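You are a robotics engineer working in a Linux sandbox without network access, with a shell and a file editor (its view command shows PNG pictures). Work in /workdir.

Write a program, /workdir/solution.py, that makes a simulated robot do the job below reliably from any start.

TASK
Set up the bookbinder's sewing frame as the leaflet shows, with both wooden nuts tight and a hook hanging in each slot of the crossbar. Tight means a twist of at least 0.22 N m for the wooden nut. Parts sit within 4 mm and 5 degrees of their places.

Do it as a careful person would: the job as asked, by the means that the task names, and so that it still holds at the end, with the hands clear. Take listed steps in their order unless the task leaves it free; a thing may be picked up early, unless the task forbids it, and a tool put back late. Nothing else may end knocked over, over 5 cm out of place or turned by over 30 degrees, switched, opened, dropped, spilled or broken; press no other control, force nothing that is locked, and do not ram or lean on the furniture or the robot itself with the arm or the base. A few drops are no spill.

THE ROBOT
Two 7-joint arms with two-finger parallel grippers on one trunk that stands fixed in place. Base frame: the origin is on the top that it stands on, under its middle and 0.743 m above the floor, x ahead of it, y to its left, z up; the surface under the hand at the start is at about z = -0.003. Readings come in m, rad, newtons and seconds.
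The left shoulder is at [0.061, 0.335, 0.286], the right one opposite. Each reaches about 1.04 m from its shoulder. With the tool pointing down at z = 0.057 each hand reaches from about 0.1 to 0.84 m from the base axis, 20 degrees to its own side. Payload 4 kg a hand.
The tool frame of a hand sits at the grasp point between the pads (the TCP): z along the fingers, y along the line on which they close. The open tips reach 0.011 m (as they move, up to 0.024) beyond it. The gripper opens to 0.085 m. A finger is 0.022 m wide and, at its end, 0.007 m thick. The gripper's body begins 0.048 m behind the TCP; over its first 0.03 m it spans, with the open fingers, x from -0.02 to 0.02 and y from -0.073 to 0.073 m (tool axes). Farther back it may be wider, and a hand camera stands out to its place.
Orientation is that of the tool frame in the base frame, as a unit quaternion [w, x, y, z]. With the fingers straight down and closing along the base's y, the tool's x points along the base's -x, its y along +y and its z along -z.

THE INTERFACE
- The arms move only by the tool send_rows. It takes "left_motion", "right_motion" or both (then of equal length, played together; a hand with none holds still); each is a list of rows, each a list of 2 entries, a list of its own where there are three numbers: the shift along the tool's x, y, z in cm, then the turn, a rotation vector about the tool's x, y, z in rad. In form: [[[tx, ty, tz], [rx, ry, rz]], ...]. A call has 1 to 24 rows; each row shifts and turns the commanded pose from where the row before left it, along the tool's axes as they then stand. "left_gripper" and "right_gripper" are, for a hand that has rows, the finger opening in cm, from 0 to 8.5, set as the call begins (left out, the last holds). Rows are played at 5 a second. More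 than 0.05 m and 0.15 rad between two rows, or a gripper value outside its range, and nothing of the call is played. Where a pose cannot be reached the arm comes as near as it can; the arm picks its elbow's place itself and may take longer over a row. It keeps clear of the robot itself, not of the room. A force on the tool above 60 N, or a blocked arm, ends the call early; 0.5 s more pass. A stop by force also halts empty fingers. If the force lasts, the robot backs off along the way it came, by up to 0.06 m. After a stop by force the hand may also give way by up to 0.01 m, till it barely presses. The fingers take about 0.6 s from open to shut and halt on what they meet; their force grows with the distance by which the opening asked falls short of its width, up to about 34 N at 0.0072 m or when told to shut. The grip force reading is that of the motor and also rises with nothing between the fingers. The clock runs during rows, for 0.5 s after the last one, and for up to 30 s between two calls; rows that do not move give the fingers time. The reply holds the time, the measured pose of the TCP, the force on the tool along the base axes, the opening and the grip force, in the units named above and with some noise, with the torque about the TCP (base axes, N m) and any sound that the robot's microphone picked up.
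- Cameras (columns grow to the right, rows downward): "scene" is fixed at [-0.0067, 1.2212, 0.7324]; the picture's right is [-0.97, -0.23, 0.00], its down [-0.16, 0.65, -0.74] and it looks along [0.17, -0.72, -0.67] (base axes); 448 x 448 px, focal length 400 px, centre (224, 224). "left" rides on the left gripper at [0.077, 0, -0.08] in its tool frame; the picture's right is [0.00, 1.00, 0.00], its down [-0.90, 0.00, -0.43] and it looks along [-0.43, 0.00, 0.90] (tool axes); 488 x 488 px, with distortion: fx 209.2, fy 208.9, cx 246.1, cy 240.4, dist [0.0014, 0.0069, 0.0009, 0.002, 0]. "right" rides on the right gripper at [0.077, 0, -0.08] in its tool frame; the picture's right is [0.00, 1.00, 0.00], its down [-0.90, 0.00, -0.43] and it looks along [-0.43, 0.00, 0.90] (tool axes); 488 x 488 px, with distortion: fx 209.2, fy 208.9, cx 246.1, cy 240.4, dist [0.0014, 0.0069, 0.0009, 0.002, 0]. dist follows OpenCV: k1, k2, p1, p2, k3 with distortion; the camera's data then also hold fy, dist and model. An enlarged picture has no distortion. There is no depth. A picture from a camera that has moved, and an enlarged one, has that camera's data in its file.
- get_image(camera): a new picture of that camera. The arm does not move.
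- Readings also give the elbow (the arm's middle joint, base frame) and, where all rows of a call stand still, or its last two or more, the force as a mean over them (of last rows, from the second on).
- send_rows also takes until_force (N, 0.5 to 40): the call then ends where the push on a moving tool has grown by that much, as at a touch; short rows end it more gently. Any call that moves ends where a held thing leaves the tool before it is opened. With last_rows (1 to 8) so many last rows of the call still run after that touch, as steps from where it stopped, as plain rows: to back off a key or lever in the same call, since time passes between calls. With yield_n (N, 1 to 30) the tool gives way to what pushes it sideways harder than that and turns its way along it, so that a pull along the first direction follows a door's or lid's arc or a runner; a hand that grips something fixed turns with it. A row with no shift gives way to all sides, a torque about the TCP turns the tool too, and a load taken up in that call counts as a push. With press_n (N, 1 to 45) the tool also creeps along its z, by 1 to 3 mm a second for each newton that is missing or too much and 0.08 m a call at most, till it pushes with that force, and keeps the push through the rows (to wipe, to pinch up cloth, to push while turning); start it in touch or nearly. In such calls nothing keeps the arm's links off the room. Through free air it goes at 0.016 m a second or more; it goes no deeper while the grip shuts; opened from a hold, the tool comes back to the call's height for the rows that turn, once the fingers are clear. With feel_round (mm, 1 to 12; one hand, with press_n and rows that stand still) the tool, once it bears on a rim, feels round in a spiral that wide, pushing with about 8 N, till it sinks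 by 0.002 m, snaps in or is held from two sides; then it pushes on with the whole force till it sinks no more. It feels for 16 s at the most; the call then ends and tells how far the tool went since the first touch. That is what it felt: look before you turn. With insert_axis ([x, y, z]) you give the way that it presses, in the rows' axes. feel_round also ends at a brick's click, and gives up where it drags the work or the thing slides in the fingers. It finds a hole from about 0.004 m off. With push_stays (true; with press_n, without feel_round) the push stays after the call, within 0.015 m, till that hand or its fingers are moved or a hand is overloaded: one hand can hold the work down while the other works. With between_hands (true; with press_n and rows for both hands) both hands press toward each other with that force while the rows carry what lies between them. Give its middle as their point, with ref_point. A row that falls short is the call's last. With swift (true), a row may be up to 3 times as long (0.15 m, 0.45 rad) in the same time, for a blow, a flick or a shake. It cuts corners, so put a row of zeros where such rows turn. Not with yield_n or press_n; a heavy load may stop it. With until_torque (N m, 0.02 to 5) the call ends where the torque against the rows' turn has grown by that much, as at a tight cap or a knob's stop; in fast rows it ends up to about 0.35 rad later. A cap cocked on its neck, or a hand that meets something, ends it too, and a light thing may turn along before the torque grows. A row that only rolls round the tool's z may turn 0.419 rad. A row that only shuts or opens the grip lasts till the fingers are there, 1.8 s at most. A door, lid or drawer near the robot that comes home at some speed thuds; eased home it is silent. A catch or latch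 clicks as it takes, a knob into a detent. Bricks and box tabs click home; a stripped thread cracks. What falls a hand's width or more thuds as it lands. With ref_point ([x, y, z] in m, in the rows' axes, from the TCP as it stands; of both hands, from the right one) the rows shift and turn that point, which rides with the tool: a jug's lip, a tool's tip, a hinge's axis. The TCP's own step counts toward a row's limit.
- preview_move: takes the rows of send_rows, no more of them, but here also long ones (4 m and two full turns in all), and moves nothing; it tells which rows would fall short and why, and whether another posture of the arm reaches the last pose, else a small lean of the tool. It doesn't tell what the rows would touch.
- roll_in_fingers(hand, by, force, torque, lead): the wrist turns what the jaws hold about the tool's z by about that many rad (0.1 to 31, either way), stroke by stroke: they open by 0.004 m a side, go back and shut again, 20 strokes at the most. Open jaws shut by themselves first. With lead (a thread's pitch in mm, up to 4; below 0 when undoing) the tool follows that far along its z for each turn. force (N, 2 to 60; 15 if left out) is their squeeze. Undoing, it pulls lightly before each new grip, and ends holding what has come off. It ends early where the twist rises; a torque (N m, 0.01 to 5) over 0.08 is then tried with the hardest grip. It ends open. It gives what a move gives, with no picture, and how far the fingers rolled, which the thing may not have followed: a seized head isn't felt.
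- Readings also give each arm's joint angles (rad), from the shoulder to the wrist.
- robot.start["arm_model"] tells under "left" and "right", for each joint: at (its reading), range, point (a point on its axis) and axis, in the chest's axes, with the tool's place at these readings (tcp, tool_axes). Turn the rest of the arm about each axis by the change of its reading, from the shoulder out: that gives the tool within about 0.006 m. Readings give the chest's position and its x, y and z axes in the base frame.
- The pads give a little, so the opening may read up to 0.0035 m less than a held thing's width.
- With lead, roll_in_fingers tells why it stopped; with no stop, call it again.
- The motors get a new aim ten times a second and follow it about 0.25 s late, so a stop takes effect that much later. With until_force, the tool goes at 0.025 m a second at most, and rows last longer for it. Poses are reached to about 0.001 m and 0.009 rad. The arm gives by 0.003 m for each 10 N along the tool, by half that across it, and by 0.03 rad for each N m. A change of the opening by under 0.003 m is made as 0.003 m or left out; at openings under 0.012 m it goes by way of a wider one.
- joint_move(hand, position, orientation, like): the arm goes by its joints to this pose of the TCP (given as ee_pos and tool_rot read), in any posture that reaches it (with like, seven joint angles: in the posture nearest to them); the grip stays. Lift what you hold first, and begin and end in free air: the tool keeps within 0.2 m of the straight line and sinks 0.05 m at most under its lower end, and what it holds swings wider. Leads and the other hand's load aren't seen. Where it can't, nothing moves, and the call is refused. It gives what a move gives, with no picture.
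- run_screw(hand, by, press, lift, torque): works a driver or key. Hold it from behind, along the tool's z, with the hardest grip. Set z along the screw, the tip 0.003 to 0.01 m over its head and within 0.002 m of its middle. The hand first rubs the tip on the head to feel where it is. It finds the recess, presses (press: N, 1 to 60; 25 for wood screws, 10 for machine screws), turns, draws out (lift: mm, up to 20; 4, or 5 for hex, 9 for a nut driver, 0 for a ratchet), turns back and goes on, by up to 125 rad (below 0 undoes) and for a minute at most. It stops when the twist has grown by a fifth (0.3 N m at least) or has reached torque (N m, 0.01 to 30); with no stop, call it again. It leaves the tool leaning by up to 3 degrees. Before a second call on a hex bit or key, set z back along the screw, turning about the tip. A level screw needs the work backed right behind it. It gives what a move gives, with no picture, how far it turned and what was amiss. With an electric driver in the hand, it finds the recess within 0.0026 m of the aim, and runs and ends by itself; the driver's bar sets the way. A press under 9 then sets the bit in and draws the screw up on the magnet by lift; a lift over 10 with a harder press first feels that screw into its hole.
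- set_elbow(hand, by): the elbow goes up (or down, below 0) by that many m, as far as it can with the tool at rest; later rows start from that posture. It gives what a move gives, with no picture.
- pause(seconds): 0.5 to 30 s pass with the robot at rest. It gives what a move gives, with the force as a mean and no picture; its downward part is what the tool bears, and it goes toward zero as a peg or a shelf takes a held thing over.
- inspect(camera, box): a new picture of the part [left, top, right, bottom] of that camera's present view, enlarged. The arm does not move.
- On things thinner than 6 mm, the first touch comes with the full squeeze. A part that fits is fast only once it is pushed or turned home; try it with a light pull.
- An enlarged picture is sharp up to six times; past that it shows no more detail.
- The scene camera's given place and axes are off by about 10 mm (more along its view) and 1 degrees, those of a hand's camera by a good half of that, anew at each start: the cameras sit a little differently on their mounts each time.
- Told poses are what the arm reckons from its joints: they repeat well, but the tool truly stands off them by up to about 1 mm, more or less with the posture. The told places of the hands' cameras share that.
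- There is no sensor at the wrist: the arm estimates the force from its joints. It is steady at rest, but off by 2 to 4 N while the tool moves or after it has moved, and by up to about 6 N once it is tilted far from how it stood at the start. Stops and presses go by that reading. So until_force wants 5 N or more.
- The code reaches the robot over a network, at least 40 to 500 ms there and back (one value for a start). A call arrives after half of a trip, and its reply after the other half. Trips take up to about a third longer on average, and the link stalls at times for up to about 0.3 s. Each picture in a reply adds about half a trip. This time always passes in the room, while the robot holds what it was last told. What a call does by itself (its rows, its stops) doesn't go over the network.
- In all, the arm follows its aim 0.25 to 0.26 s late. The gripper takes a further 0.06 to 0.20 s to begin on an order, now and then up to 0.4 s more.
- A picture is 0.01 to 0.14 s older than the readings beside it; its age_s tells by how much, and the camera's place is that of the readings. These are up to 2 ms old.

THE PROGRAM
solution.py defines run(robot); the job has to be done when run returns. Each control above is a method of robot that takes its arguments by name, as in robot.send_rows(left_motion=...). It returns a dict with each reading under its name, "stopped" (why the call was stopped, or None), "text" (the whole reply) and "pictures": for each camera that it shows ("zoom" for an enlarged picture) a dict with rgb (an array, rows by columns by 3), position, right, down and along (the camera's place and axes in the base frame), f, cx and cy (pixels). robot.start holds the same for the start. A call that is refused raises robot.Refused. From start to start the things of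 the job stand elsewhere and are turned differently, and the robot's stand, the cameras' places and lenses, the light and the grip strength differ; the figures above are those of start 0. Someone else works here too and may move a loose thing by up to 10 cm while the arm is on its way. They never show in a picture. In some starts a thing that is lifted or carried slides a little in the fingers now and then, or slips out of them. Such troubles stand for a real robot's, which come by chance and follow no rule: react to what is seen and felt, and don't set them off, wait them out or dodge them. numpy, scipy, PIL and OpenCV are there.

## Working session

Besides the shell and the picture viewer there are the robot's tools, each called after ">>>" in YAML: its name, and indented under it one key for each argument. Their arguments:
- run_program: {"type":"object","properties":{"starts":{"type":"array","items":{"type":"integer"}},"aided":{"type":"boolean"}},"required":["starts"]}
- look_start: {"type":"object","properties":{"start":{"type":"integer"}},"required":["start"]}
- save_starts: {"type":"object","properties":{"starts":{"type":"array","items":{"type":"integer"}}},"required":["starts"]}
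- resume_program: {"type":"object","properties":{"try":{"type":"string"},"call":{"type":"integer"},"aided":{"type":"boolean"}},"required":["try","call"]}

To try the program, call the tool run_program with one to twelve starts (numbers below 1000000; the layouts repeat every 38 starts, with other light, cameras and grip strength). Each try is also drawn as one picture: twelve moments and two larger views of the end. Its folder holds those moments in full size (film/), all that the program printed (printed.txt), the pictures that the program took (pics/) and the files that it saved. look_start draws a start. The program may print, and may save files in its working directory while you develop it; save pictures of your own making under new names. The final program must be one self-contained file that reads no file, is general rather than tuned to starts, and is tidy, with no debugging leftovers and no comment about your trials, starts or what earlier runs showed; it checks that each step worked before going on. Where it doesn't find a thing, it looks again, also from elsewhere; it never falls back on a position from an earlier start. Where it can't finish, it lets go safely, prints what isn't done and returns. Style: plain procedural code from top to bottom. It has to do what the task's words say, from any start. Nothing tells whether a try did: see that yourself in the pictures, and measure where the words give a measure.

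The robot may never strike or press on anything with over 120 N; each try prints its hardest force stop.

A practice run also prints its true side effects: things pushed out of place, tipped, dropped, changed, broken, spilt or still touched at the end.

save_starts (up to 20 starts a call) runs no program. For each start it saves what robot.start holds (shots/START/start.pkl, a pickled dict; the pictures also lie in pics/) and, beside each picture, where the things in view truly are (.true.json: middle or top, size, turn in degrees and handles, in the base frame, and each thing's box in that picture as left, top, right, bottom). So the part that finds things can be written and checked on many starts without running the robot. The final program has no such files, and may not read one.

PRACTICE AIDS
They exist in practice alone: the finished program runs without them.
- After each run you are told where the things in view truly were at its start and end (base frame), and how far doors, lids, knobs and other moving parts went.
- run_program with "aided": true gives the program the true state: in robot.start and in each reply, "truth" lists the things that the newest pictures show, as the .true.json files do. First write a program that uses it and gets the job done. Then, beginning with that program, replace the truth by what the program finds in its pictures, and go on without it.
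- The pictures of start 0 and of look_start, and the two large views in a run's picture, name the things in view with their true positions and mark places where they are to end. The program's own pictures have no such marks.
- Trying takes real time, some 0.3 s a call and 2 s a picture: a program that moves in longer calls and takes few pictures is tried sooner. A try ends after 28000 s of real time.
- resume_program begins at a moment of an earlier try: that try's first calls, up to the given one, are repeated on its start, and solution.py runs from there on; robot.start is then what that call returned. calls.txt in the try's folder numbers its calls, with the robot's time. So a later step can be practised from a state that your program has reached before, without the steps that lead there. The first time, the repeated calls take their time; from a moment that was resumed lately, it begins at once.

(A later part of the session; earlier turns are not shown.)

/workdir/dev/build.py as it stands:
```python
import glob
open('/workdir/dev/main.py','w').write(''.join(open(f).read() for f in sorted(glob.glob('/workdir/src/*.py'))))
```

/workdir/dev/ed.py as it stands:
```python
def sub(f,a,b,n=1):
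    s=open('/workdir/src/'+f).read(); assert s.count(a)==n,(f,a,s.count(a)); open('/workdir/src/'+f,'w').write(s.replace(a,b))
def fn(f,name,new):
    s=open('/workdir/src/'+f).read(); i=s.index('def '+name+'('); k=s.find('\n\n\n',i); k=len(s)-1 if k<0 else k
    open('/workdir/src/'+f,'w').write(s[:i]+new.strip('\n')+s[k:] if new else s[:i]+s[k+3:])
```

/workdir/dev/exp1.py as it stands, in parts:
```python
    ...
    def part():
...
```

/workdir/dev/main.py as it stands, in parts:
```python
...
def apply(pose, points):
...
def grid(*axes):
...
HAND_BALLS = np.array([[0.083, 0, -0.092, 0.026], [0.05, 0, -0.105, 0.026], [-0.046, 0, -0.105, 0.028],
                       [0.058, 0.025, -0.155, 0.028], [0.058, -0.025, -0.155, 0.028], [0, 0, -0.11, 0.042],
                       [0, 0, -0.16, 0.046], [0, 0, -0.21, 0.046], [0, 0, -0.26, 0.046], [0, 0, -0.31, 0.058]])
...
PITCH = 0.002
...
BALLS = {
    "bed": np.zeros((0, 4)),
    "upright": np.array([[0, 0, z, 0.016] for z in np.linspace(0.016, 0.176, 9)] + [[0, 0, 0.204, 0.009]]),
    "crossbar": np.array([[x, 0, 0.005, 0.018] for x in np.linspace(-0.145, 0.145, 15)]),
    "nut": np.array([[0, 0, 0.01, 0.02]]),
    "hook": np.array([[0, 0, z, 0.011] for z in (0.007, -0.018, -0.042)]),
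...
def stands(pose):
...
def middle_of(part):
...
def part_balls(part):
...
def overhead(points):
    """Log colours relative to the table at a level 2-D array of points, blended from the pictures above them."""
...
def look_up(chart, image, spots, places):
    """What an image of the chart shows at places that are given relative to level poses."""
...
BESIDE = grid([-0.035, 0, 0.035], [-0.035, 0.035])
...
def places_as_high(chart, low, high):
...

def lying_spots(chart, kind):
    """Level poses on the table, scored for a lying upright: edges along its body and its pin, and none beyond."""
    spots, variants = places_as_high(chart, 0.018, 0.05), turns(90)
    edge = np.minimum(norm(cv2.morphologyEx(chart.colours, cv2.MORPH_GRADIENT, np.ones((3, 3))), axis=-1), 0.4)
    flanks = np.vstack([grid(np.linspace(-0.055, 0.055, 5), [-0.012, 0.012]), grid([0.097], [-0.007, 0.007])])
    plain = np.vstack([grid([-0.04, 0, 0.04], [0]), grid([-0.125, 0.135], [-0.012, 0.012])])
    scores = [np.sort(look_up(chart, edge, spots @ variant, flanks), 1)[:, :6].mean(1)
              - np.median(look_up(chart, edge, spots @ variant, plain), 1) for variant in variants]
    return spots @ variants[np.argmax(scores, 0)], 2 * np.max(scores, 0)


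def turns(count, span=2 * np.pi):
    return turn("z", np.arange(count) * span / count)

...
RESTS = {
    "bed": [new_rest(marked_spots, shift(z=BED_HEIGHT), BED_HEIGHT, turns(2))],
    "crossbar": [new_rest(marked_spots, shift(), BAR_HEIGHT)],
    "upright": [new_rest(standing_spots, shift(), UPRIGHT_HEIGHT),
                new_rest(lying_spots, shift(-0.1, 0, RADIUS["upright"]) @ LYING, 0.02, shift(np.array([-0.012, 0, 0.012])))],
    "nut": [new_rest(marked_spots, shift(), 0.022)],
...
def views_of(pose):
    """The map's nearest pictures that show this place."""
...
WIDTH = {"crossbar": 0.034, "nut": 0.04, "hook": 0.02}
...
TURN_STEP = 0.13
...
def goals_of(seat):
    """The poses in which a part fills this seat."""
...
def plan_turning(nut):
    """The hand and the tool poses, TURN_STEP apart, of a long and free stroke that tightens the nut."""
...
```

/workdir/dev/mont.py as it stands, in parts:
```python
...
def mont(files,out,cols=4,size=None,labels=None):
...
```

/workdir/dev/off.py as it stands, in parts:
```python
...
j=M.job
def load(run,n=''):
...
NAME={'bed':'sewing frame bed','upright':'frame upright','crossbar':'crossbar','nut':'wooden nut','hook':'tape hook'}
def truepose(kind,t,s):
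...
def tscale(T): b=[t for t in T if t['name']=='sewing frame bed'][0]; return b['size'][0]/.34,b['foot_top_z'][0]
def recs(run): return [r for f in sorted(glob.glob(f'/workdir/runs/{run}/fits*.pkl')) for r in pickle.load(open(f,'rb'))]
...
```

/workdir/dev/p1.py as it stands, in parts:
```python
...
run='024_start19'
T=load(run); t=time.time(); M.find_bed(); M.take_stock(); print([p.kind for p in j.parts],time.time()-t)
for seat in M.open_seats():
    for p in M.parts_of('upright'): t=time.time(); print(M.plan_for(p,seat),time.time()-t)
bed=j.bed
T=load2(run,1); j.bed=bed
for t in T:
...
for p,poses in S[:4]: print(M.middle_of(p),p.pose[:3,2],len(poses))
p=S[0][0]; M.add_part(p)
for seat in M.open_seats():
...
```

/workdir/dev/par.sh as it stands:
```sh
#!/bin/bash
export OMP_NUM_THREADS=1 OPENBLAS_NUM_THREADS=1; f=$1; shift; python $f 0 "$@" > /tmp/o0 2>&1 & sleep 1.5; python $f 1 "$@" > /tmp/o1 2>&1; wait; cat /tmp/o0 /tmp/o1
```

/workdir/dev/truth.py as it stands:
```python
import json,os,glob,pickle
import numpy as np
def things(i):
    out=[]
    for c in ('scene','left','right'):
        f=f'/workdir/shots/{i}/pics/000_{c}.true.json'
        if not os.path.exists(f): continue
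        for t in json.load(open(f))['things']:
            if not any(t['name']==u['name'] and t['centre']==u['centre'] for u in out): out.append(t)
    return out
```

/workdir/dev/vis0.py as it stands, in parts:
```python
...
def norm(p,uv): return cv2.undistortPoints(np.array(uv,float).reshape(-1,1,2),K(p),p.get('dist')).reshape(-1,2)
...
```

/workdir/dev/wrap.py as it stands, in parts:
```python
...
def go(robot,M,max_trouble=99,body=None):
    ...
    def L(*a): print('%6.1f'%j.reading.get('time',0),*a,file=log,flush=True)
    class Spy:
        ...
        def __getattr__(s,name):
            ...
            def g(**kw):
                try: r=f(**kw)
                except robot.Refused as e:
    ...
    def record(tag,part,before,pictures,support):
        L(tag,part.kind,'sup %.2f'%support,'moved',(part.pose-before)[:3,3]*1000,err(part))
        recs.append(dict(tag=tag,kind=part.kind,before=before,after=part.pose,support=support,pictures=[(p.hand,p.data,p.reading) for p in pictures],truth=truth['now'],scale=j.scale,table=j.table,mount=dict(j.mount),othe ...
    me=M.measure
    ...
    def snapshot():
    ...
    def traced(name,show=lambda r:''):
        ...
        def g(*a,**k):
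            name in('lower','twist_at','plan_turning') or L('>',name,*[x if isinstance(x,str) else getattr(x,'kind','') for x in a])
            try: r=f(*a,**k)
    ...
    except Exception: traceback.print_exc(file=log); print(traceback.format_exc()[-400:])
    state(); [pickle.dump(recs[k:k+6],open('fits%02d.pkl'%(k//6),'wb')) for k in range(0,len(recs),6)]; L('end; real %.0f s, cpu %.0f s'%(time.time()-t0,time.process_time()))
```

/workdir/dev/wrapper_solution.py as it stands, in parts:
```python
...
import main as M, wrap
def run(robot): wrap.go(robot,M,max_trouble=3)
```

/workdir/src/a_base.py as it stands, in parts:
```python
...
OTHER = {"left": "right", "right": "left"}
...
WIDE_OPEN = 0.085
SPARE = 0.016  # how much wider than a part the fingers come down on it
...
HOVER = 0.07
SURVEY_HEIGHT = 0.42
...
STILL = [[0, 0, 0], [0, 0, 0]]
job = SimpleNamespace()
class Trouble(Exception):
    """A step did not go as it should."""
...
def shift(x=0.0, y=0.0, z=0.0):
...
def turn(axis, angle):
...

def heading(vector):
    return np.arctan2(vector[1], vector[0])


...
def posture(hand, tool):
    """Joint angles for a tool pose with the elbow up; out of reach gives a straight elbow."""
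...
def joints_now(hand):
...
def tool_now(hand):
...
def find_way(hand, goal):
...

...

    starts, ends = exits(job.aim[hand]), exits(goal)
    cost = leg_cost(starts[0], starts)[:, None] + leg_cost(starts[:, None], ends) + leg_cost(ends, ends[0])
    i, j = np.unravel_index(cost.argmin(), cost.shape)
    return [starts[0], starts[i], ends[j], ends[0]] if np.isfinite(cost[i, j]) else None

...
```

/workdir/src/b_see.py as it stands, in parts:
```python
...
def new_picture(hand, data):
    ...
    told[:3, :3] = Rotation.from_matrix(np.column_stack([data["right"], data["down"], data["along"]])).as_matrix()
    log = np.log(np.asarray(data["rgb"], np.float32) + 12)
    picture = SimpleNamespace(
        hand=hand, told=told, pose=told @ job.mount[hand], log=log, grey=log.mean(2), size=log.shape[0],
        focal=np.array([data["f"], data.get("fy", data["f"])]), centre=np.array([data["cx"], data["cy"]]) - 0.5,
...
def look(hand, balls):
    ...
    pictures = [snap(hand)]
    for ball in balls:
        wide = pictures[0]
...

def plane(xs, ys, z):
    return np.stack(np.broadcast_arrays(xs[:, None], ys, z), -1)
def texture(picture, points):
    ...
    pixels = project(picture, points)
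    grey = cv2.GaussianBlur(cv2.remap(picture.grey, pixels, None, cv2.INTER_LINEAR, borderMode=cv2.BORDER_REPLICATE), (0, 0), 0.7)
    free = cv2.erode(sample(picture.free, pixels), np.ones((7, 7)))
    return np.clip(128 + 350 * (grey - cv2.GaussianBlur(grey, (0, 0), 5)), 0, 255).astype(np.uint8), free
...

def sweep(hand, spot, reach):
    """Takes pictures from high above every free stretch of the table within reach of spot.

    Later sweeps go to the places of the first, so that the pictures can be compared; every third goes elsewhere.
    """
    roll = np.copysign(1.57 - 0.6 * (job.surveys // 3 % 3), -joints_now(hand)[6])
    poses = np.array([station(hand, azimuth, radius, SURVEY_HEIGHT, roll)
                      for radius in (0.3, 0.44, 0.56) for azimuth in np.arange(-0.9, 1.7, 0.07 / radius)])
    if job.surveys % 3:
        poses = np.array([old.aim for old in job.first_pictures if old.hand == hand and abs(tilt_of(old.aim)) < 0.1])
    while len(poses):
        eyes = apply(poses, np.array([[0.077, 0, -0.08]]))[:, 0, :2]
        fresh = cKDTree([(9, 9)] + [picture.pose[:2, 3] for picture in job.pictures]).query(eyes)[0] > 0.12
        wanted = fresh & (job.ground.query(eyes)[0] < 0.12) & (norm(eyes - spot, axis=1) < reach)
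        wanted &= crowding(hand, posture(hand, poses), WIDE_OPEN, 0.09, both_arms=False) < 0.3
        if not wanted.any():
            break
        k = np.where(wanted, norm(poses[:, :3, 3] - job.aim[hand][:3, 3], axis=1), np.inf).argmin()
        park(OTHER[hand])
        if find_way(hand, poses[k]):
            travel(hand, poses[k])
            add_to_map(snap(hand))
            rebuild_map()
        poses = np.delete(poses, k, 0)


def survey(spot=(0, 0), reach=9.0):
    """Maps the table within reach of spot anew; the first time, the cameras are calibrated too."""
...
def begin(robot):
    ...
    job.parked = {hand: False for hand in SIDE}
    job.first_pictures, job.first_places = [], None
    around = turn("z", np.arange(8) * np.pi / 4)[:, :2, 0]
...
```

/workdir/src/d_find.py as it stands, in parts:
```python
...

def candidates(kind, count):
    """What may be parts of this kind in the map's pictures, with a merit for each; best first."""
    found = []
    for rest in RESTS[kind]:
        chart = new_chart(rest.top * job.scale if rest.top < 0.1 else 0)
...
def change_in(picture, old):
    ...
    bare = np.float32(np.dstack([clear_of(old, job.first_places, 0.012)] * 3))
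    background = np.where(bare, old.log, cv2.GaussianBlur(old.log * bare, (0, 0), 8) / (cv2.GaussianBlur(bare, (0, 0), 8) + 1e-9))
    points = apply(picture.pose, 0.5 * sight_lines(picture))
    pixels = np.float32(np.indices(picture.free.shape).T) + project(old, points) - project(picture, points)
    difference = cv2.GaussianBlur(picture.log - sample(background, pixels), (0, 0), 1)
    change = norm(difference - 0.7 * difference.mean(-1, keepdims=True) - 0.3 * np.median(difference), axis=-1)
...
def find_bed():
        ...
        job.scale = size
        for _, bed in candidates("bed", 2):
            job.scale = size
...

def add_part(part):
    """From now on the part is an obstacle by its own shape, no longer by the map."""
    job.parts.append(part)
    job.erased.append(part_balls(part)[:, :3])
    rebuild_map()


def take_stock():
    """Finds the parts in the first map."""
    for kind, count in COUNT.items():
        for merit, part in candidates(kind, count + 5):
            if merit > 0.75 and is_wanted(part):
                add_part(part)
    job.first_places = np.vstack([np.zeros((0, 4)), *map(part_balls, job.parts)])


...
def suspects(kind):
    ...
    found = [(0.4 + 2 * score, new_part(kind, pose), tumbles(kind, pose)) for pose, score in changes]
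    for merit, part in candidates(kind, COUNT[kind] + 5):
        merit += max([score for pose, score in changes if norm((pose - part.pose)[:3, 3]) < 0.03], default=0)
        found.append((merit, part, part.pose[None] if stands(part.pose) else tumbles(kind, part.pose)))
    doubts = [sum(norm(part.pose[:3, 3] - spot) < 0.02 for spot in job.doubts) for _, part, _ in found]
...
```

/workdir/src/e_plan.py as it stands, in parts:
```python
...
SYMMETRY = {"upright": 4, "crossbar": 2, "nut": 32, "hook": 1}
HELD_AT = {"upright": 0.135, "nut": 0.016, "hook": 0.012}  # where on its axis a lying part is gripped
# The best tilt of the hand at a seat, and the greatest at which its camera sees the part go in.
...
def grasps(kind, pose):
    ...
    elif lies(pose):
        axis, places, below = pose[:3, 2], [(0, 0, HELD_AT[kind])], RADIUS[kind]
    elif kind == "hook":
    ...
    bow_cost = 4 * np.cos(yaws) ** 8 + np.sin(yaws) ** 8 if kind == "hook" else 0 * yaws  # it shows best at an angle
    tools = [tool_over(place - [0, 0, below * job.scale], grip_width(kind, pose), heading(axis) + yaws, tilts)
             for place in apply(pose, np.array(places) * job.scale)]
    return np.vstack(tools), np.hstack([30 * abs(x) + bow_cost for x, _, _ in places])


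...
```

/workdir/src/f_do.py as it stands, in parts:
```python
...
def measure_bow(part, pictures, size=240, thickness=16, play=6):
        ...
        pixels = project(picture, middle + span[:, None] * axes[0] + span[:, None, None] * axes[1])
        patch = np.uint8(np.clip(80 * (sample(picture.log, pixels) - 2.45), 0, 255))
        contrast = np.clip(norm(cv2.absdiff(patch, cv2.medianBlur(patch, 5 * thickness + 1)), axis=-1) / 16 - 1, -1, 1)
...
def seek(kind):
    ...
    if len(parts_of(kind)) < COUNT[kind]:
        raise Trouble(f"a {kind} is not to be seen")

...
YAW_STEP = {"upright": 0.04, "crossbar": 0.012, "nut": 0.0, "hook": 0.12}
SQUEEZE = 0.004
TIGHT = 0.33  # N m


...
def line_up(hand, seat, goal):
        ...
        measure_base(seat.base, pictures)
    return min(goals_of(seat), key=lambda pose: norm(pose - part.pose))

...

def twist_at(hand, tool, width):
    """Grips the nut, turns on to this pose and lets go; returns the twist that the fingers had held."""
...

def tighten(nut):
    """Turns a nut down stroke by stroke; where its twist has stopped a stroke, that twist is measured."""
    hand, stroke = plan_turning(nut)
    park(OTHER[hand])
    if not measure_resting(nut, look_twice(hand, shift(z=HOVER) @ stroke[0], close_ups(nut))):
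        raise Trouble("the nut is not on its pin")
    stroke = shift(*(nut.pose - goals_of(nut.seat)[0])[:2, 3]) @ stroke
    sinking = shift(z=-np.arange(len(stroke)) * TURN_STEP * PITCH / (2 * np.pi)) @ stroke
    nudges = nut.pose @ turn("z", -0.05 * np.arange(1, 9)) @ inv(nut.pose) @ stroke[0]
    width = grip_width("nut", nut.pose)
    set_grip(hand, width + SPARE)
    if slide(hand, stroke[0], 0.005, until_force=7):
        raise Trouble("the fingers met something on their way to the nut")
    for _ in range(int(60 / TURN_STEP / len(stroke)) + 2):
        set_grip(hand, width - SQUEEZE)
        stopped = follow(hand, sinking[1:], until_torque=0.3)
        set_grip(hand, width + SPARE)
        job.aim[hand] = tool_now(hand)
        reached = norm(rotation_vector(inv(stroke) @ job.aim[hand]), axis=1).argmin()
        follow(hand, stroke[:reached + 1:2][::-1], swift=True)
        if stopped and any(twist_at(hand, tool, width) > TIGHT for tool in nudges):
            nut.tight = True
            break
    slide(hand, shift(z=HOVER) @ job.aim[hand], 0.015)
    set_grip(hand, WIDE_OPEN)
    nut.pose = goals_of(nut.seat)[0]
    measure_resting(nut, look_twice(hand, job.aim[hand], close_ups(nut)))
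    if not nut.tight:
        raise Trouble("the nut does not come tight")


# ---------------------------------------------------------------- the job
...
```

View /tmp/a.png

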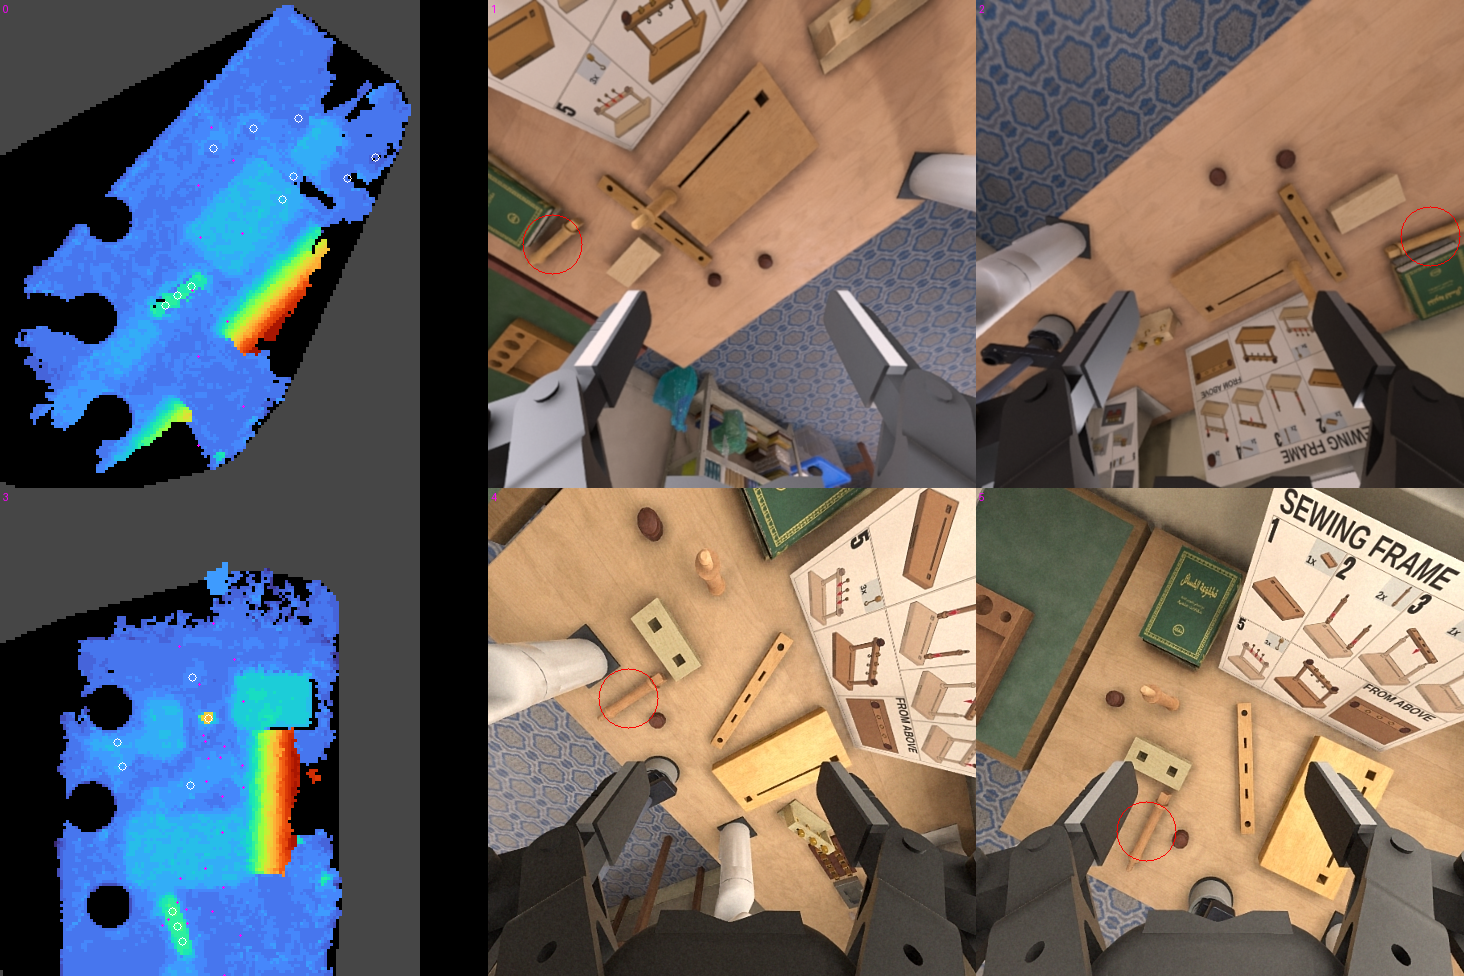

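```bash
cd /workdir/dev && grep -n "\.log\|\.grey" ../src/*.py | cut -c1-200; python - <<'EOF'
from ed import *
B='b_see.py'; F='f_do.py'; D='d_find.py'
sub(B,'''    log = np.log(np.asarray(data["rgb"], np.float32) + 12)
''','''    rgb = np.asarray(data["rgb"], np.uint8)
''')
sub(B,'log=log, grey=log.mean(2), size=log.shape[0],','rgb=rgb, size=len(rgb),')
sub(B,'''def plane(xs''','''def log_colours(picture, pixels=None):
    """The logarithm of the colours, which makes contrasts alike in light and shade."""
    return np.log((picture.rgb if pixels is None else sample(picture.rgb, pixels)) + np.float32(12))


def plane(xs''')
sub(B,'''    grey = cv2.GaussianBlur(cv2.remap(picture.grey, pixels, None, cv2.INTER_LINEAR, borderMode=cv2.BORDER_REPLICATE), (0, 0), 0.7)
''','''    grey = cv2.remap(log_colours(picture).mean(2), pixels, None, cv2.INTER_LINEAR, borderMode=cv2.BORDER_REPLICATE)
    grey = cv2.GaussianBlur(grey, (0, 0), 0.7)
''')
sub(B,'for ball in balls:','for ball in np.array(balls):')
import re,glob
for f in glob.glob('/workdir/src/*.py'):
    s=open(f).read(); open(f,'w').write(s.replace('sample(picture.log, ','log_colours(picture, '))
sub(D,'''    background = np.where(bare, old.log, cv2.GaussianBlur(old.log * bare, (0, 0), 8) / (cv2.GaussianBlur(bare, (0, 0), 8) + 1e-9))
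''','''    around = cv2.GaussianBlur(log_colours(old) * bare, (0, 0), 8) / (cv2.GaussianBlur(bare, (0, 0), 8) + 1e-9)
    background = np.where(bare, log_colours(old), around)
''')
sub(D,'picture.log - sample','log_colours(picture) - sample')
fn(B,'sweep','''
def sweep(hand, spot, reach):
    """Takes pictures from high above every free stretch of the table within reach of spot.

    Later sweeps go to the places of the first, so that the pictures can be compared; every third goes elsewhere.
    """
    sideways = np.copysign(1.57 - 0.6 * (job.surveys // 3 % 3), -joints_now(hand)[6])
    poses = np.array([station(hand, azimuth, radius, SURVEY_HEIGHT, roll, tilt)
                      for radius, roll, tilt in ((0.3, sideways, 0), (0.44, sideways, 0), (0.6, 0, 0.45))
                      for azimuth in np.arange(-0.9, 1.7, 0.07 / radius)])
    if job.surveys % 3:
        poses = np.array([old.aim for old in job.first_pictures if old.hand == hand])
    while len(poses):
        eyes = (poses @ shift(0.077, 0, -0.08))[:, :2, 3]
        fresh = cKDTree([(9, 9)] + [picture.pose[:2, 3] for picture in job.pictures]).query(eyes)[0] > 0.12
        wanted = fresh & (job.ground.query(eyes)[0] < 0.12) & (norm(eyes - spot, axis=1) < reach)
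        wanted &= crowding(hand, posture(hand, poses), WIDE_OPEN, 0.09, both_arms=False) < 0.3
        if not wanted.any():
            break
        k = np.where(wanted, norm(posture(hand, poses) - joints_now(hand), axis=1), np.inf).argmin()
        park(OTHER[hand])
        if find_way(hand, poses[k]):
            travel(hand, poses[k])
            add_to_map(snap(hand))
            rebuild_map()
        poses = np.delete(poses, k, 0)
''')
sub(F,'''SQUEEZE = 0.004
TIGHT = 0.33  # N m
''','''TURNING_FREELY, TIGHT, MOST_TWIST = 0.07, 0.26, 0.5  # N m
''')
fn(F,'twist_at','''
def twist_now(hand):
    return job.reading[hand + "_moment"][2]


def let_nut_go(hand):
    """Opens the fingers at rest; returns the twist that they had held, which is free of the reading's drift."""
    play(hand, [STILL, STILL])
    held = twist_now(hand)
    set_grip(hand, WIDTH["nut"] * job.scale + SPARE)
    job.aim[hand] = tool_now(hand)
    return held - twist_now(hand)


def greatest_twist(hand, poses):
    """Turns the nut on through these poses until it stands a tight twist; returns the twist that it stood."""
    greatest = 0.0
    for k, pose in enumerate(poses):
        if opening_now(hand) > WIDTH["nut"] * job.scale + SPARE / 2:
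            idle = twist_now(hand)
            set_grip(hand, 0)
        follow(hand, [pose])
        if twist_now(hand) - idle > TIGHT or k == len(poses) - 1:
            greatest = max(greatest, let_nut_go(hand))
            if greatest > TIGHT:
                break
    return greatest
''')
fn(F,'tighten','''
def tighten(nut):
    """Turns a nut down stroke by stroke; once it no longer turns freely, its twist is tried."""
    hand, stroke = plan_turning(nut)
    park(OTHER[hand])
    if not measure_resting(nut, look_twice(hand, shift(z=HOVER) @ stroke[0], close_ups(nut))):
        confirm(nut, look_at(nut, close_ups(nut)))
        park(OTHER[hand])
        travel(hand, shift(z=HOVER) @ stroke[0])
    stroke = shift(*(nut.pose - goals_of(nut.seat)[0])[:2, 3]) @ stroke
    sinking = shift(z=-np.arange(len(stroke)) * TURN_STEP * PITCH / (2 * np.pi)) @ stroke
    nudges = nut.pose @ turn("z", -0.07 * np.arange(1, 12)) @ inv(nut.pose) @ stroke[0]
    set_grip(hand, WIDTH["nut"] * job.scale + SPARE)
    if slide(hand, stroke[0], 0.005, until_force=7):
        raise Trouble("the fingers met something on their way to the nut")
    for _ in range(int(50 / TURN_STEP / len(stroke)) + 2):
        set_grip(hand, 0)
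        follow(hand, sinking[nearest(stroke, job.aim[hand]) + 1:], until_torque=MOST_TWIST)
        twist = let_nut_go(hand)
        follow(hand, stroke[:nearest(stroke, job.aim[hand]) + 1:2][::-1], swift=True)
        if TURNING_FREELY < twist <= TIGHT:
            twist = greatest_twist(hand, nudges)
        if twist > TIGHT:
            break
    slide(hand, shift(z=HOVER) @ job.aim[hand], 0.015)
    set_grip(hand, WIDE_OPEN)
    nut.pose, nut.tight = goals_of(nut.seat)[0], twist > TIGHT
    confirm(nut, look_twice(hand, job.aim[hand], close_ups(nut)))
    if not nut.tight:
        raise Trouble("the nut does not come tight")
''')
sub('a_base.py','''def heading(vector):''','''def nearest(poses, pose):
    return norm(poses - pose, axis=(1, 2)).argmin()


def heading(vector):''')
sub(F,'return min(goals_of(seat), key=lambda pose: norm(pose - part.pose))','return goals_of(seat)[nearest(goals_of(seat), part.pose)]')
sub(D,'part.pose[None] if stands(part.pose) else tumbles','part.pose[None] if stands(part.pose) and kind != "nut" else tumbles')
sub(F,'f"a {kind} is not to be seen"','f"one {kind} is not to be seen"')
sub('a_base.py','''    cost = leg_cost(starts[0], starts)[:, None] + leg_cost(starts[:, None], ends) + leg_cost(ends, ends[0])
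''','''    cost = leg_cost(starts[0], starts)[:, None] + leg_cost(ends, ends[0])
    for start, row in zip(starts, cost):
        row[np.isfinite(row)] += leg_cost(start, ends[np.isfinite(row)])
''')
s=open('wrap.py').read().replace("'twist_at'","'let_nut_go'").replace("L('end; real %.0f s, cpu %.0f s'%(time.time()-t0,time.process_time()))","L('end; real %.0f s, cpu %.0f s, %d MB'%(time.time()-t0,time.process_time(),__import__('resource').getrusage(0).ru_maxrss/1024))")
s=s.replace("                try: r=f(**kw)","                if 'until_torque' in kw and max(j.reading[h+'_finger_force'] for h in M.SIDE)>41 and STRIP: kw['until_torque']=3\n                try: r=f(**kw)").replace("def go(","STRIP=False\ndef go(")
s=s.replace("""        recs.append(dict(""","""        recs.append(1); pickle.dump([dict(""").replace("if q and q is not part}))","if q and q is not part})],open('fits%03d.pkl'%len(recs),'wb'))").replace(" [pickle.dump(recs[k:k+6],open('fits%02d.pkl'%(k//6),'wb')) for k in range(0,len(recs),6)];","")
open('wrap.py','w').write(s)
EOF
cat > p3.py <<'EOF'
from off import *
import resource
rss=lambda:resource.getrusage(0).ru_maxrss//1024
print(rss()); T=load('026_start13'); print(rss()); j.scale,j.table=tscale(T); M.rebuild_map(); print(rss())
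ch=M.new_chart(.02); print(rss()); t=time.time(); spots,sc=M.lying_spots(ch,'upright'); print(len(spots),rss(),time.time()-t)
d=np.linalg.norm(spots[:,:2,3]-[.086,.213],axis=1); print(d.min(),sc[d<.02].max(initial=0)); print([(p[:2,3].round(2),round(s,2)) for p,s in M.peaks(spots,sc,8)])
for name in ('nut','crossbar','bed'): M.candidates(name,1); print(name,rss())
M.find_way('left',M.station('left',0,.4,.3,0)); print(rss())
c=((np.array([.086,.213])-ch.corner)/M.CELL).astype(int); sl=np.s_[max(c[0]-100,0):c[0]+100,c[1]-100:c[1]+100]
edge=np.minimum(np.linalg.norm(cv2.morphologyEx(ch.colours,cv2.MORPH_GRADIENT,np.ones((3,3))),axis=-1),.4)
f=lambda a:cv2.resize(np.clip(a,0,255).astype(np.uint8),(488,488))
mont([f(128+200*ch.colours[sl]),f(np.dstack([edge[sl]*600]*3)),f(np.dstack([ch.relief[sl]*5000+20]*3))],'/tmp/a.png',3)
EOF
python p3.py
```

```text
../src/b_see.py:8:    log = np.log(np.asarray(data["rgb"], np.float32) + 12)
../src/b_see.py:78:    grey = cv2.GaussianBlur(cv2.remap(picture.grey, pixels, None, cv2.INTER_LINEAR, borderMode=cv2.BORDER_REPLICATE), (0, 0), 0.7)
../src/c_parts.py:150:        profiles = sample(picture.log, project(picture, patch)).mean(2)
../src/d_find.py:11:        table = sample(picture.log, pixels)[sample(picture.free, pixels) > 0]
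../src/d_find.py:15:            total, weights = total + (sample(picture.log, pixels) - np.median(table, 0)) * weight, weights + weight
../src/d_find.py:80:        colours = sample(picture.log, project(picture, centres[:, :, None] + across[:, :, None] * offsets[..., None]))
../src/d_find.py:167:    background = np.where(bare, old.log, cv2.GaussianBlur(old.log * bare, (0, 0), 8) / (cv2.GaussianBlur(bare, (0, 0), 8) + 1e-9))
../src/d_find.py:170:    difference = cv2.GaussianBlur(picture.log - sample(background, pixels), (0, 0), 1)
../src/f_do.py:59:        patch = np.uint8(np.clip(80 * (sample(picture.log, pixels) - 2.45), 0, 255))
97
167
171
244
23564 244 1.7659940719604492
0.0009999999999999731 0.1949751
[(array([ 0.34, -0.69]), 0.53), (array([0.42, 0.12]), 0.51), (array([ 0.29, -0.69]), 0.5), (array([ 0.34, -0.64]), 0.46), (array([ 0.34, -0.58]), 0.45), (array([ 0.34, -0.61]), 0.45), (array([ 0.28, -0.59]), 0.43), (array([0.27, 0.24]), 0.42)]
nut 263
crossbar 264
bed 264
264
```

View /tmp/a.png

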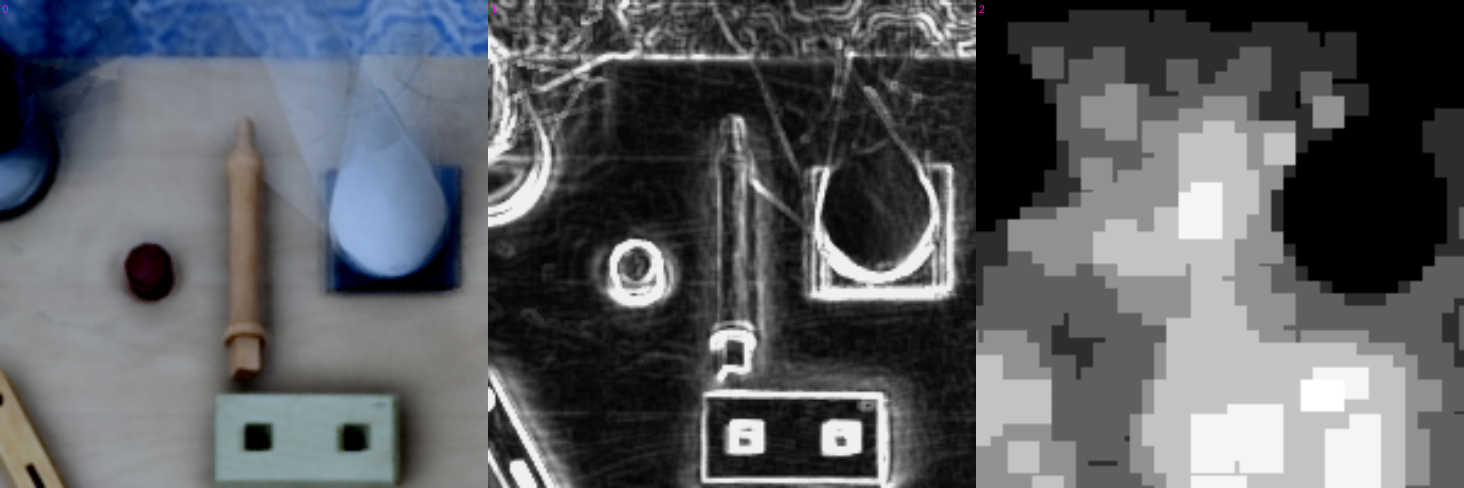

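```bash
cd /workdir/dev && cat > p4.py <<'EOF'
from off import *
L=[]
for f in sorted(glob.glob('/workdir/runs/0*/survey*.pkl'))[int(sys.argv[1])::2]:
    run=f.split('/')[3]; n=f.split('survey')[1][:-4]; d=pickle.load(open(f,'rb'))
    if 'depths' not in d: continue
    us=[t for t in d['truth'] if t['name']==NAME['upright']]; ly=[t for t in us if t['tilt']>60]
    if not ly and (n or run[:3] not in('025','026','022')): continue
    T=load(run,n); s,j.table=tscale(T); j.scale=s
    if not j.pictures: continue
    for t in (ly or us)[:1]:
        c=np.array(t['centre']); V=M.views_of(M.shift(*c)); 
        if ly:
            P=truepose('upright',t,s); a=P[:3,2]; b=np.cross(a,[0,0,1]); X=c+np.linspace(-.05,.05,5)[:,None,None]*a+np.array([-.03,-.022,-.006,0,.006,.022,.03])[:,None]*b; C=M.overhead(X).mean(0)
            print(run,n,'lying',(C@[1,-1,0]).round(2),(C@[0,1,-1]).round(2)); L.append((run,n))
        else: C=M.overhead(c+np.linspace(-.03,.03,5)[:,None,None]*[0,0,1]).mean((0,1)); print(run[4:],(np.diff(-C)).round(2),end='; ')
pickle.dump(L,open(f'/tmp/ly{sys.argv[1]}.pkl','wb'))
EOF
./par.sh p4.py
```

```text
014_start13  lying [-0.   -0.01  0.09  0.1   0.1  -0.   -0.01] [-0.02 -0.01  0.08  0.07  0.08 -0.01 -0.02]
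start15 [0.1  0.07]; start16 [0.05 0.12]; start9 [ 0.09 -0.17]; start21 [-0.    0.29]; start22 [-0.03  0.21]; 025_start25 7 lying [-0.01  0.   -0.03 -0.03  0.02  0.01  0.  ] [-0.01 -0.01  0.21  0.21  0.27 -0.01 -0.01]
start28 [0.21 0.15]; 026_start13  lying [-0.01 -0.01  0.09  0.1   0.1  -0.01 -0.01] [-0.01 -0.01  0.08  0.07  0.09 -0.01 -0.01]
start18 [0.18 0.04]; start19 [0.1  0.17]; start21 [-0.    0.29]; start29 [0.09 0.12]; start31 [-0.08  0.15]; start33 [0.16 0.03]; start34 [0.08 0.28]; 026_start34 2 lying [-0.06  0.    0.03  0.03  0.04  0.04  0.03] [-0.03  0.02  0.19  0.21  0.2   0.03  0.01]
start37 [-0.02 -0.01]; start12 [ 0.12 -0.23]; start7 [-0.01  0.01]; 024_start19 1 lying [0.02 0.04 0.04 0.04 0.03 0.02 0.02] [-0.03 -0.04  0.12  0.15  0.14 -0.04 -0.03]
start20 [ 0.11 -0.16]; 025_start20 8 lying [ 0.02  0.03  0.17  0.14  0.13 -0.02 -0.02] [ 0.03  0.05 -0.12 -0.14 -0.17 -0.14 -0.13]
start25 [0.02 0.27]; start27 [0.01 0.24]; 025_start27 8 lying [ 0.01  0.01  0.   -0.   -0.    0.   -0.  ] [ 0.07  0.05  0.19  0.2   0.2  -0.   -0.01]
start29 [0.08 0.12]; start30 [ 0.11 -0.12]; 026_start13 1 lying [0.01 0.08 0.12 0.1  0.1  0.02 0.  ] [0.01 0.04 0.09 0.07 0.07 0.01 0.  ]
start32 [0.13 0.16]; start35 [ 0.1  -0.02]; start4 [0.07 0.21]; 
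```

```bash
cd /workdir/dev && cat > p5.py <<'EOF'
from off import *
from main import *
def ridge(chart,kind,w=.019,lum=.5,k=3):
    spots, variants = places_as_high(chart, 0.018, 0.075), turns(90)
    image=cv2.GaussianBlur(chart.colours-lum*chart.colours.mean(-1,keepdims=True),(0,0),1)
    body=grid([-.055,-.03,0,.03,.055,.092],[0]); around=np.vstack([grid([-.045,0,.045],[-w,w]),grid([.1],[-w+.005,w-.005]),[[-.115,0],[.128,0]]])
    S=[]
    for v in variants:
        b,f=look_up(chart,image,spots@v,body),look_up(chart,image,spots@v,around); m=b.mean(1,keepdims=True)
        S.append(np.sort(norm(f-m,axis=-1),1)[:,:k].mean(1)-norm(b-m,axis=-1).mean(1))
    return spots@variants[np.argmax(S,0)],3*np.max(S,0)
L=pickle.load(open('/tmp/ly0.pkl','rb'))+pickle.load(open('/tmp/ly1.pkl','rb'))
for run,n in L[int(sys.argv[1])::2]:
    T=load(run,n); j.scale,j.table=tscale(T); M.rebuild_map(); t=[t for t in j.snapshot['truth'] if t['name']==NAME['upright'] and t['tilt']>60][0]; c=np.array(t['centre']); ch=new_chart(.02); o=[]
    for f in (lying_spots,ridge,lambda *a:ridge(*a,lum=0),lambda *a:ridge(*a,lum=.8),lambda *a:ridge(*a,k=5)):
        spots,sc=f(ch,'upright'); sc=sc*(0.25+0.75*look_up(ch,ch.bare,spots,BESIDE).mean(1)); P=peaks(spots,sc,40); k=next((k for k,(p,s) in enumerate(P) if norm(p[:2,3]-c[:2])<.025),None)
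        o.append('%s %.2f/%.2f'%(k,P[k][1] if k is not None else 0,P[0][1]))
    print(run,n,' | '.join(o),flush=True)
EOF
./par.sh p5.py
```

```text
014_start13  21 0.22/0.49 | 6 0.59/0.69 | 4 1.23/1.39 | 5 0.30/0.35 | 11 0.63/0.80
026_start13  33 0.19/0.51 | 6 0.59/0.71 | 5 1.22/1.39 | 4 0.30/0.36 | 10 0.63/0.80
024_start19 1 0 0.58/0.58 | 1 0.77/0.82 | 1 1.57/1.68 | 0 0.39/0.39 | 1 0.81/0.92
025_start27 8 8 0.27/0.34 | None 0.00/0.79 | None 0.00/1.43 | 8 0.29/0.49 | None 0.00/0.87
025_start25 7 13 0.26/0.40 | 23 0.37/0.75 | 31 0.62/1.27 | 4 0.35/0.47 | 32 0.41/0.84
026_start34 2 None 0.00/0.38 | None 0.00/0.75 | None 0.00/1.32 | None 0.00/0.39 | None 0.00/0.79
025_start20 8 0 0.48/0.48 | 3 0.73/1.07 | 5 1.41/2.12 | 2 0.38/0.48 | 4 0.87/1.17
026_start13 1 None 0.00/0.51 | None 0.00/0.86 | None 0.00/1.72 | 11 0.30/0.42 | None 0.00/0.95
```

```bash
cd /workdir/dev && python - <<'EOF'
from ed import *
D='d_find.py'
fn(D,'lying_spots','''
def lying_spots(chart, kind):
    """Level poses on the table, scored for a lying upright: one hue along its body, and others all round it."""
    spots, variants, scores = places_as_high(chart, 0.018, 0.075), turns(72), []
    hues = cv2.GaussianBlur(chart.colours - 0.85 * chart.colours.mean(-1, keepdims=True), (0, 0), 1)
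    body = grid([-0.055, -0.03, 0, 0.03, 0.055, 0.092], [0])
    around = np.vstack([grid([-0.045, 0, 0.045], [-0.019, 0.019]), grid([0.1], [-0.014, 0.014]), grid([-0.115, 0.128], [0])])
    for variant in variants:
        own, others = (look_up(chart, hues, spots @ variant, places) for places in (body, around))
        hue = own.mean(1, keepdims=True)
        scores.append(np.sort(norm(others - hue, axis=-1), 1)[:, :3].mean(1) - 1.5 * norm(own - hue, axis=-1).mean(1))
    return spots @ variants[np.argmax(scores, 0)], 3 * np.max(scores, 0)
''')
sub(D,'''0.02, shift(np.array([-0.012, 0, 0.012])))],''','''0.02,
                         np.vstack([turns(2) @ shift(x) for x in (-0.016, -0.004, 0.008)]))],''')
EOF
cat > p6.py <<'EOF'
from off import *
from main import *
L=pickle.load(open('/tmp/ly0.pkl','rb'))+pickle.load(open('/tmp/ly1.pkl','rb'))
M.RESTS['upright']=M.RESTS['upright'][1:]
for run,n in L[int(sys.argv[1])::2]:
    T=load(run,n); j.scale,j.table=tscale(T); M.rebuild_map(); t=[t for t in j.snapshot['truth'] if t['name']==NAME['upright'] and t['tilt']>60][0]; c=np.array(t['centre']); t0=time.time()
    print(run,n,' '.join('%.2f%s'%(m,'*%.0f'%(1000*norm(middle_of(p)-c)) if norm(middle_of(p)-c)<.04 else '(%.2f %.2f)'%tuple(middle_of(p)[:2])) for m,p in candidates('upright',12)[:7]),'%.0f s'%(time.time()-t0),flush=True)
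EOF
./par.sh p6.py
```

```text
014_start13  0.95*2 0.72(0.25 -0.90) 0.67(0.30 -0.62) 0.66(0.25 -0.62) 0.65(0.25 -0.67) 0.65(0.32 -0.63) 0.65(0.25 -0.85) 14 s
026_start13  0.94*1 0.84*1 0.82(0.25 -0.64) 0.74(0.25 -0.90) 0.68(0.25 -0.67) 0.67(0.33 -0.65) 0.67(0.30 -0.62) 14 s
024_start19 1 1.20*2 1.14*2 0.72*30 0.69(0.16 1.05) 0.68(0.31 0.57) 0.67(0.31 1.21) 0.64(0.37 1.04) 9 s
025_start27 8 1.02(0.44 -0.67) 0.99*1 0.97(0.37 -0.66) 0.96*1 0.87(0.44 -0.63) 0.86(0.37 -0.70) 0.82(0.47 0.53) 9 s
025_start25 7 0.96*1 0.85(0.24 -0.26) 0.83(0.25 -0.32) 0.78(0.24 -0.22) 0.74(0.32 -0.23) 0.67(0.23 0.32) 0.63(0.56 0.14) 8 s
026_start34 2 0.81(0.17 -0.12) 0.74(0.09 -0.08) 0.70(0.48 0.05) 0.69(0.95 0.75) 0.67(0.18 -0.10) 0.65(0.14 -0.09) 0.64(0.15 -0.07) 9 s
025_start20 8 1.15*1 0.99(-0.07 -0.18) 0.98(0.43 -0.06) 0.89(0.86 0.82) 0.81(0.40 -0.09) 0.80(0.97 0.33) 0.77(0.95 0.35) 5 s
026_start13 1 0.85(0.39 0.08) 0.84(0.25 -0.65) 0.81*9 0.75*14 0.73(0.28 0.03) 0.71(0.25 0.01) 0.68(0.30 -0.63) 9 s
```

```bash
cd /workdir/dev && python - <<'EOF'
from ed import *
D='d_find.py'; F='f_do.py'; E='e_plan.py'
fn(D,'add_part','''
def add_part(part):
    """From now on the part is an obstacle by its own shape, no longer by the map."""
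    job.parts.append(part)
    job.erased.append(part_balls(part)[:, :3])
    if job.pictures is job.first_pictures:
        job.first_places = np.vstack([job.first_places, part_balls(part)])
    rebuild_map()
''')
fn(D,'take_stock','''
def take_stock():
    """Notes the parts that plainly show in the first map."""
    for kind, count in COUNT.items():
        for merit, part in candidates(kind, count + 5, RESTS[kind][:1]):
            if merit > 0.75 and is_wanted(part):
                add_part(part)
''')
sub(D,'def candidates(kind, count):','def candidates(kind, count, rests):')
sub(D,'for rest in RESTS[kind]:','for rest in rests:')
sub(D,'candidates("bed", 2)','candidates("bed", 2, RESTS["bed"])')
sub(D,'candidates(kind, COUNT[kind] + 5)','candidates(kind, 12, RESTS[kind])')
sub('b_see.py','job.first_places = [], None','job.first_places = [], np.zeros((0, 4))')
fn(F,'seek','''
def examine(kind):
    """Looks closely at what may be the missing parts of a kind; tells whether none is missing any more."""
    if len(parts_of(kind)) < COUNT[kind]:
        for part, poses in [(part, poses) for part, poses in suspects(kind) if is_wanted(part)][:4]:
            if is_wanted(part):
                job.doubts.append(part.pose[:3, 3])
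                pictures = look_at(part, [[*middle_of(part), 0.12 if kind in SPINE else 0.055]])
                if measure_resting(part, pictures, poses, 0.006) and is_wanted(part):
                    add_part(part)
    return len(parts_of(kind)) == COUNT[kind]


def seek(kind):
    """Maps the table anew to find missing parts, first only around where one was lost."""
    spot, job.lost_at = job.lost_at, None
    if spot is None:
        survey()
    else:
        survey(spot, 0.38)
    if not examine(kind):
        raise Trouble(f"one {kind} is not to be seen")
''')
sub(F,'''        take_stock()
        return True
''','''        take_stock()
        for kind in COUNT:
            examine(kind)
        return True
''')
sub(E,'HELD_AT = {"upright": 0.135, "nut": 0.016, "hook": 0.012}','HELD_AT = {"upright": (0.135, 0.1, 0.06), "nut": (0.016,), "hook": (0.012,)}')
sub(E,'[(0, 0, HELD_AT[kind])]','[(0, 0, z) for z in HELD_AT[kind]]')
sub(E,'''    tools = [tool_over(place - [0, 0, below * job.scale], grip_width(kind, pose), heading(axis) + yaws, tilts)
             for place in apply(pose, np.array(places) * job.scale)]
    return np.vstack(tools), np.hstack([30 * abs(x) + bow_cost for x, _, _ in places])
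''','''    tools = np.vstack([tool_over(place - [0, 0, below * job.scale], grip_width(kind, pose), heading(axis) + yaws, tilts)
                       for place in apply(pose, np.array(places) * job.scale)])
    costs = np.hstack([30 * norm(np.subtract(place, places[0])) + bow_cost for place in places])
    room = cKDTree(apply(pose, BALLS[kind][:, :3] * job.scale)).query(apply(tools, HAND_BALLS[:, :3]))[0] - HAND_BALLS[:, 3]
    return tools, np.where(room.min(1) > 0.015, costs, np.inf)
''')
EOF
python build.py; cp wrapper_solution.py ../solution.py; sed -i 's/max_trouble=3/max_trouble=6/; s/^def run/wrap.STRIP=True\ndef run/' ../solution.py; python p1.py 2>&1 | head -22
```

```text
['crossbar', 'upright', 'upright', 'nut', 'nut', 'hook', 'hook', 'hook'] 47.67369270324707
0.1047907498669695 0.04626941680908203
0.16646560889074802 0.06702494621276855
0.1047907498669695 0.047354936599731445
0.16646560889074802 0.07166409492492676
[0.329, 0.93, 0.09] 26.0 0
[0.15, 0.547, 0.09] 104.0 0
[0.205, 0.863, 0.006] 29.0 90
10.519799709320068
[0.2047 0.8627 0.0048] [-0.4785  0.8781  0.    ] 10
[0.2047 0.8627 0.0047] [-0.4779  0.8784  0.    ] 10
[0.2192 0.8364 0.0063] [-0.4293  0.9031  0.    ] 10
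[0.3144 0.5698 0.0069] [0.9939 0.1101 0.    ] 10
inf
[[ 0.     -0.9799  0.1996  0.44  ]
 [ 0.      0.1996  0.9799 -0.0183]
 [-1.      0.      0.      0.0065]
 [ 0.      0.      0.      1.    ]] 3.5182503410380237 7.952844858169556
inf
[[ 0.      0.115   0.9934  0.0403]
 [-0.      0.9934 -0.115   0.9015]
 [-1.      0.      0.      0.0065]
```

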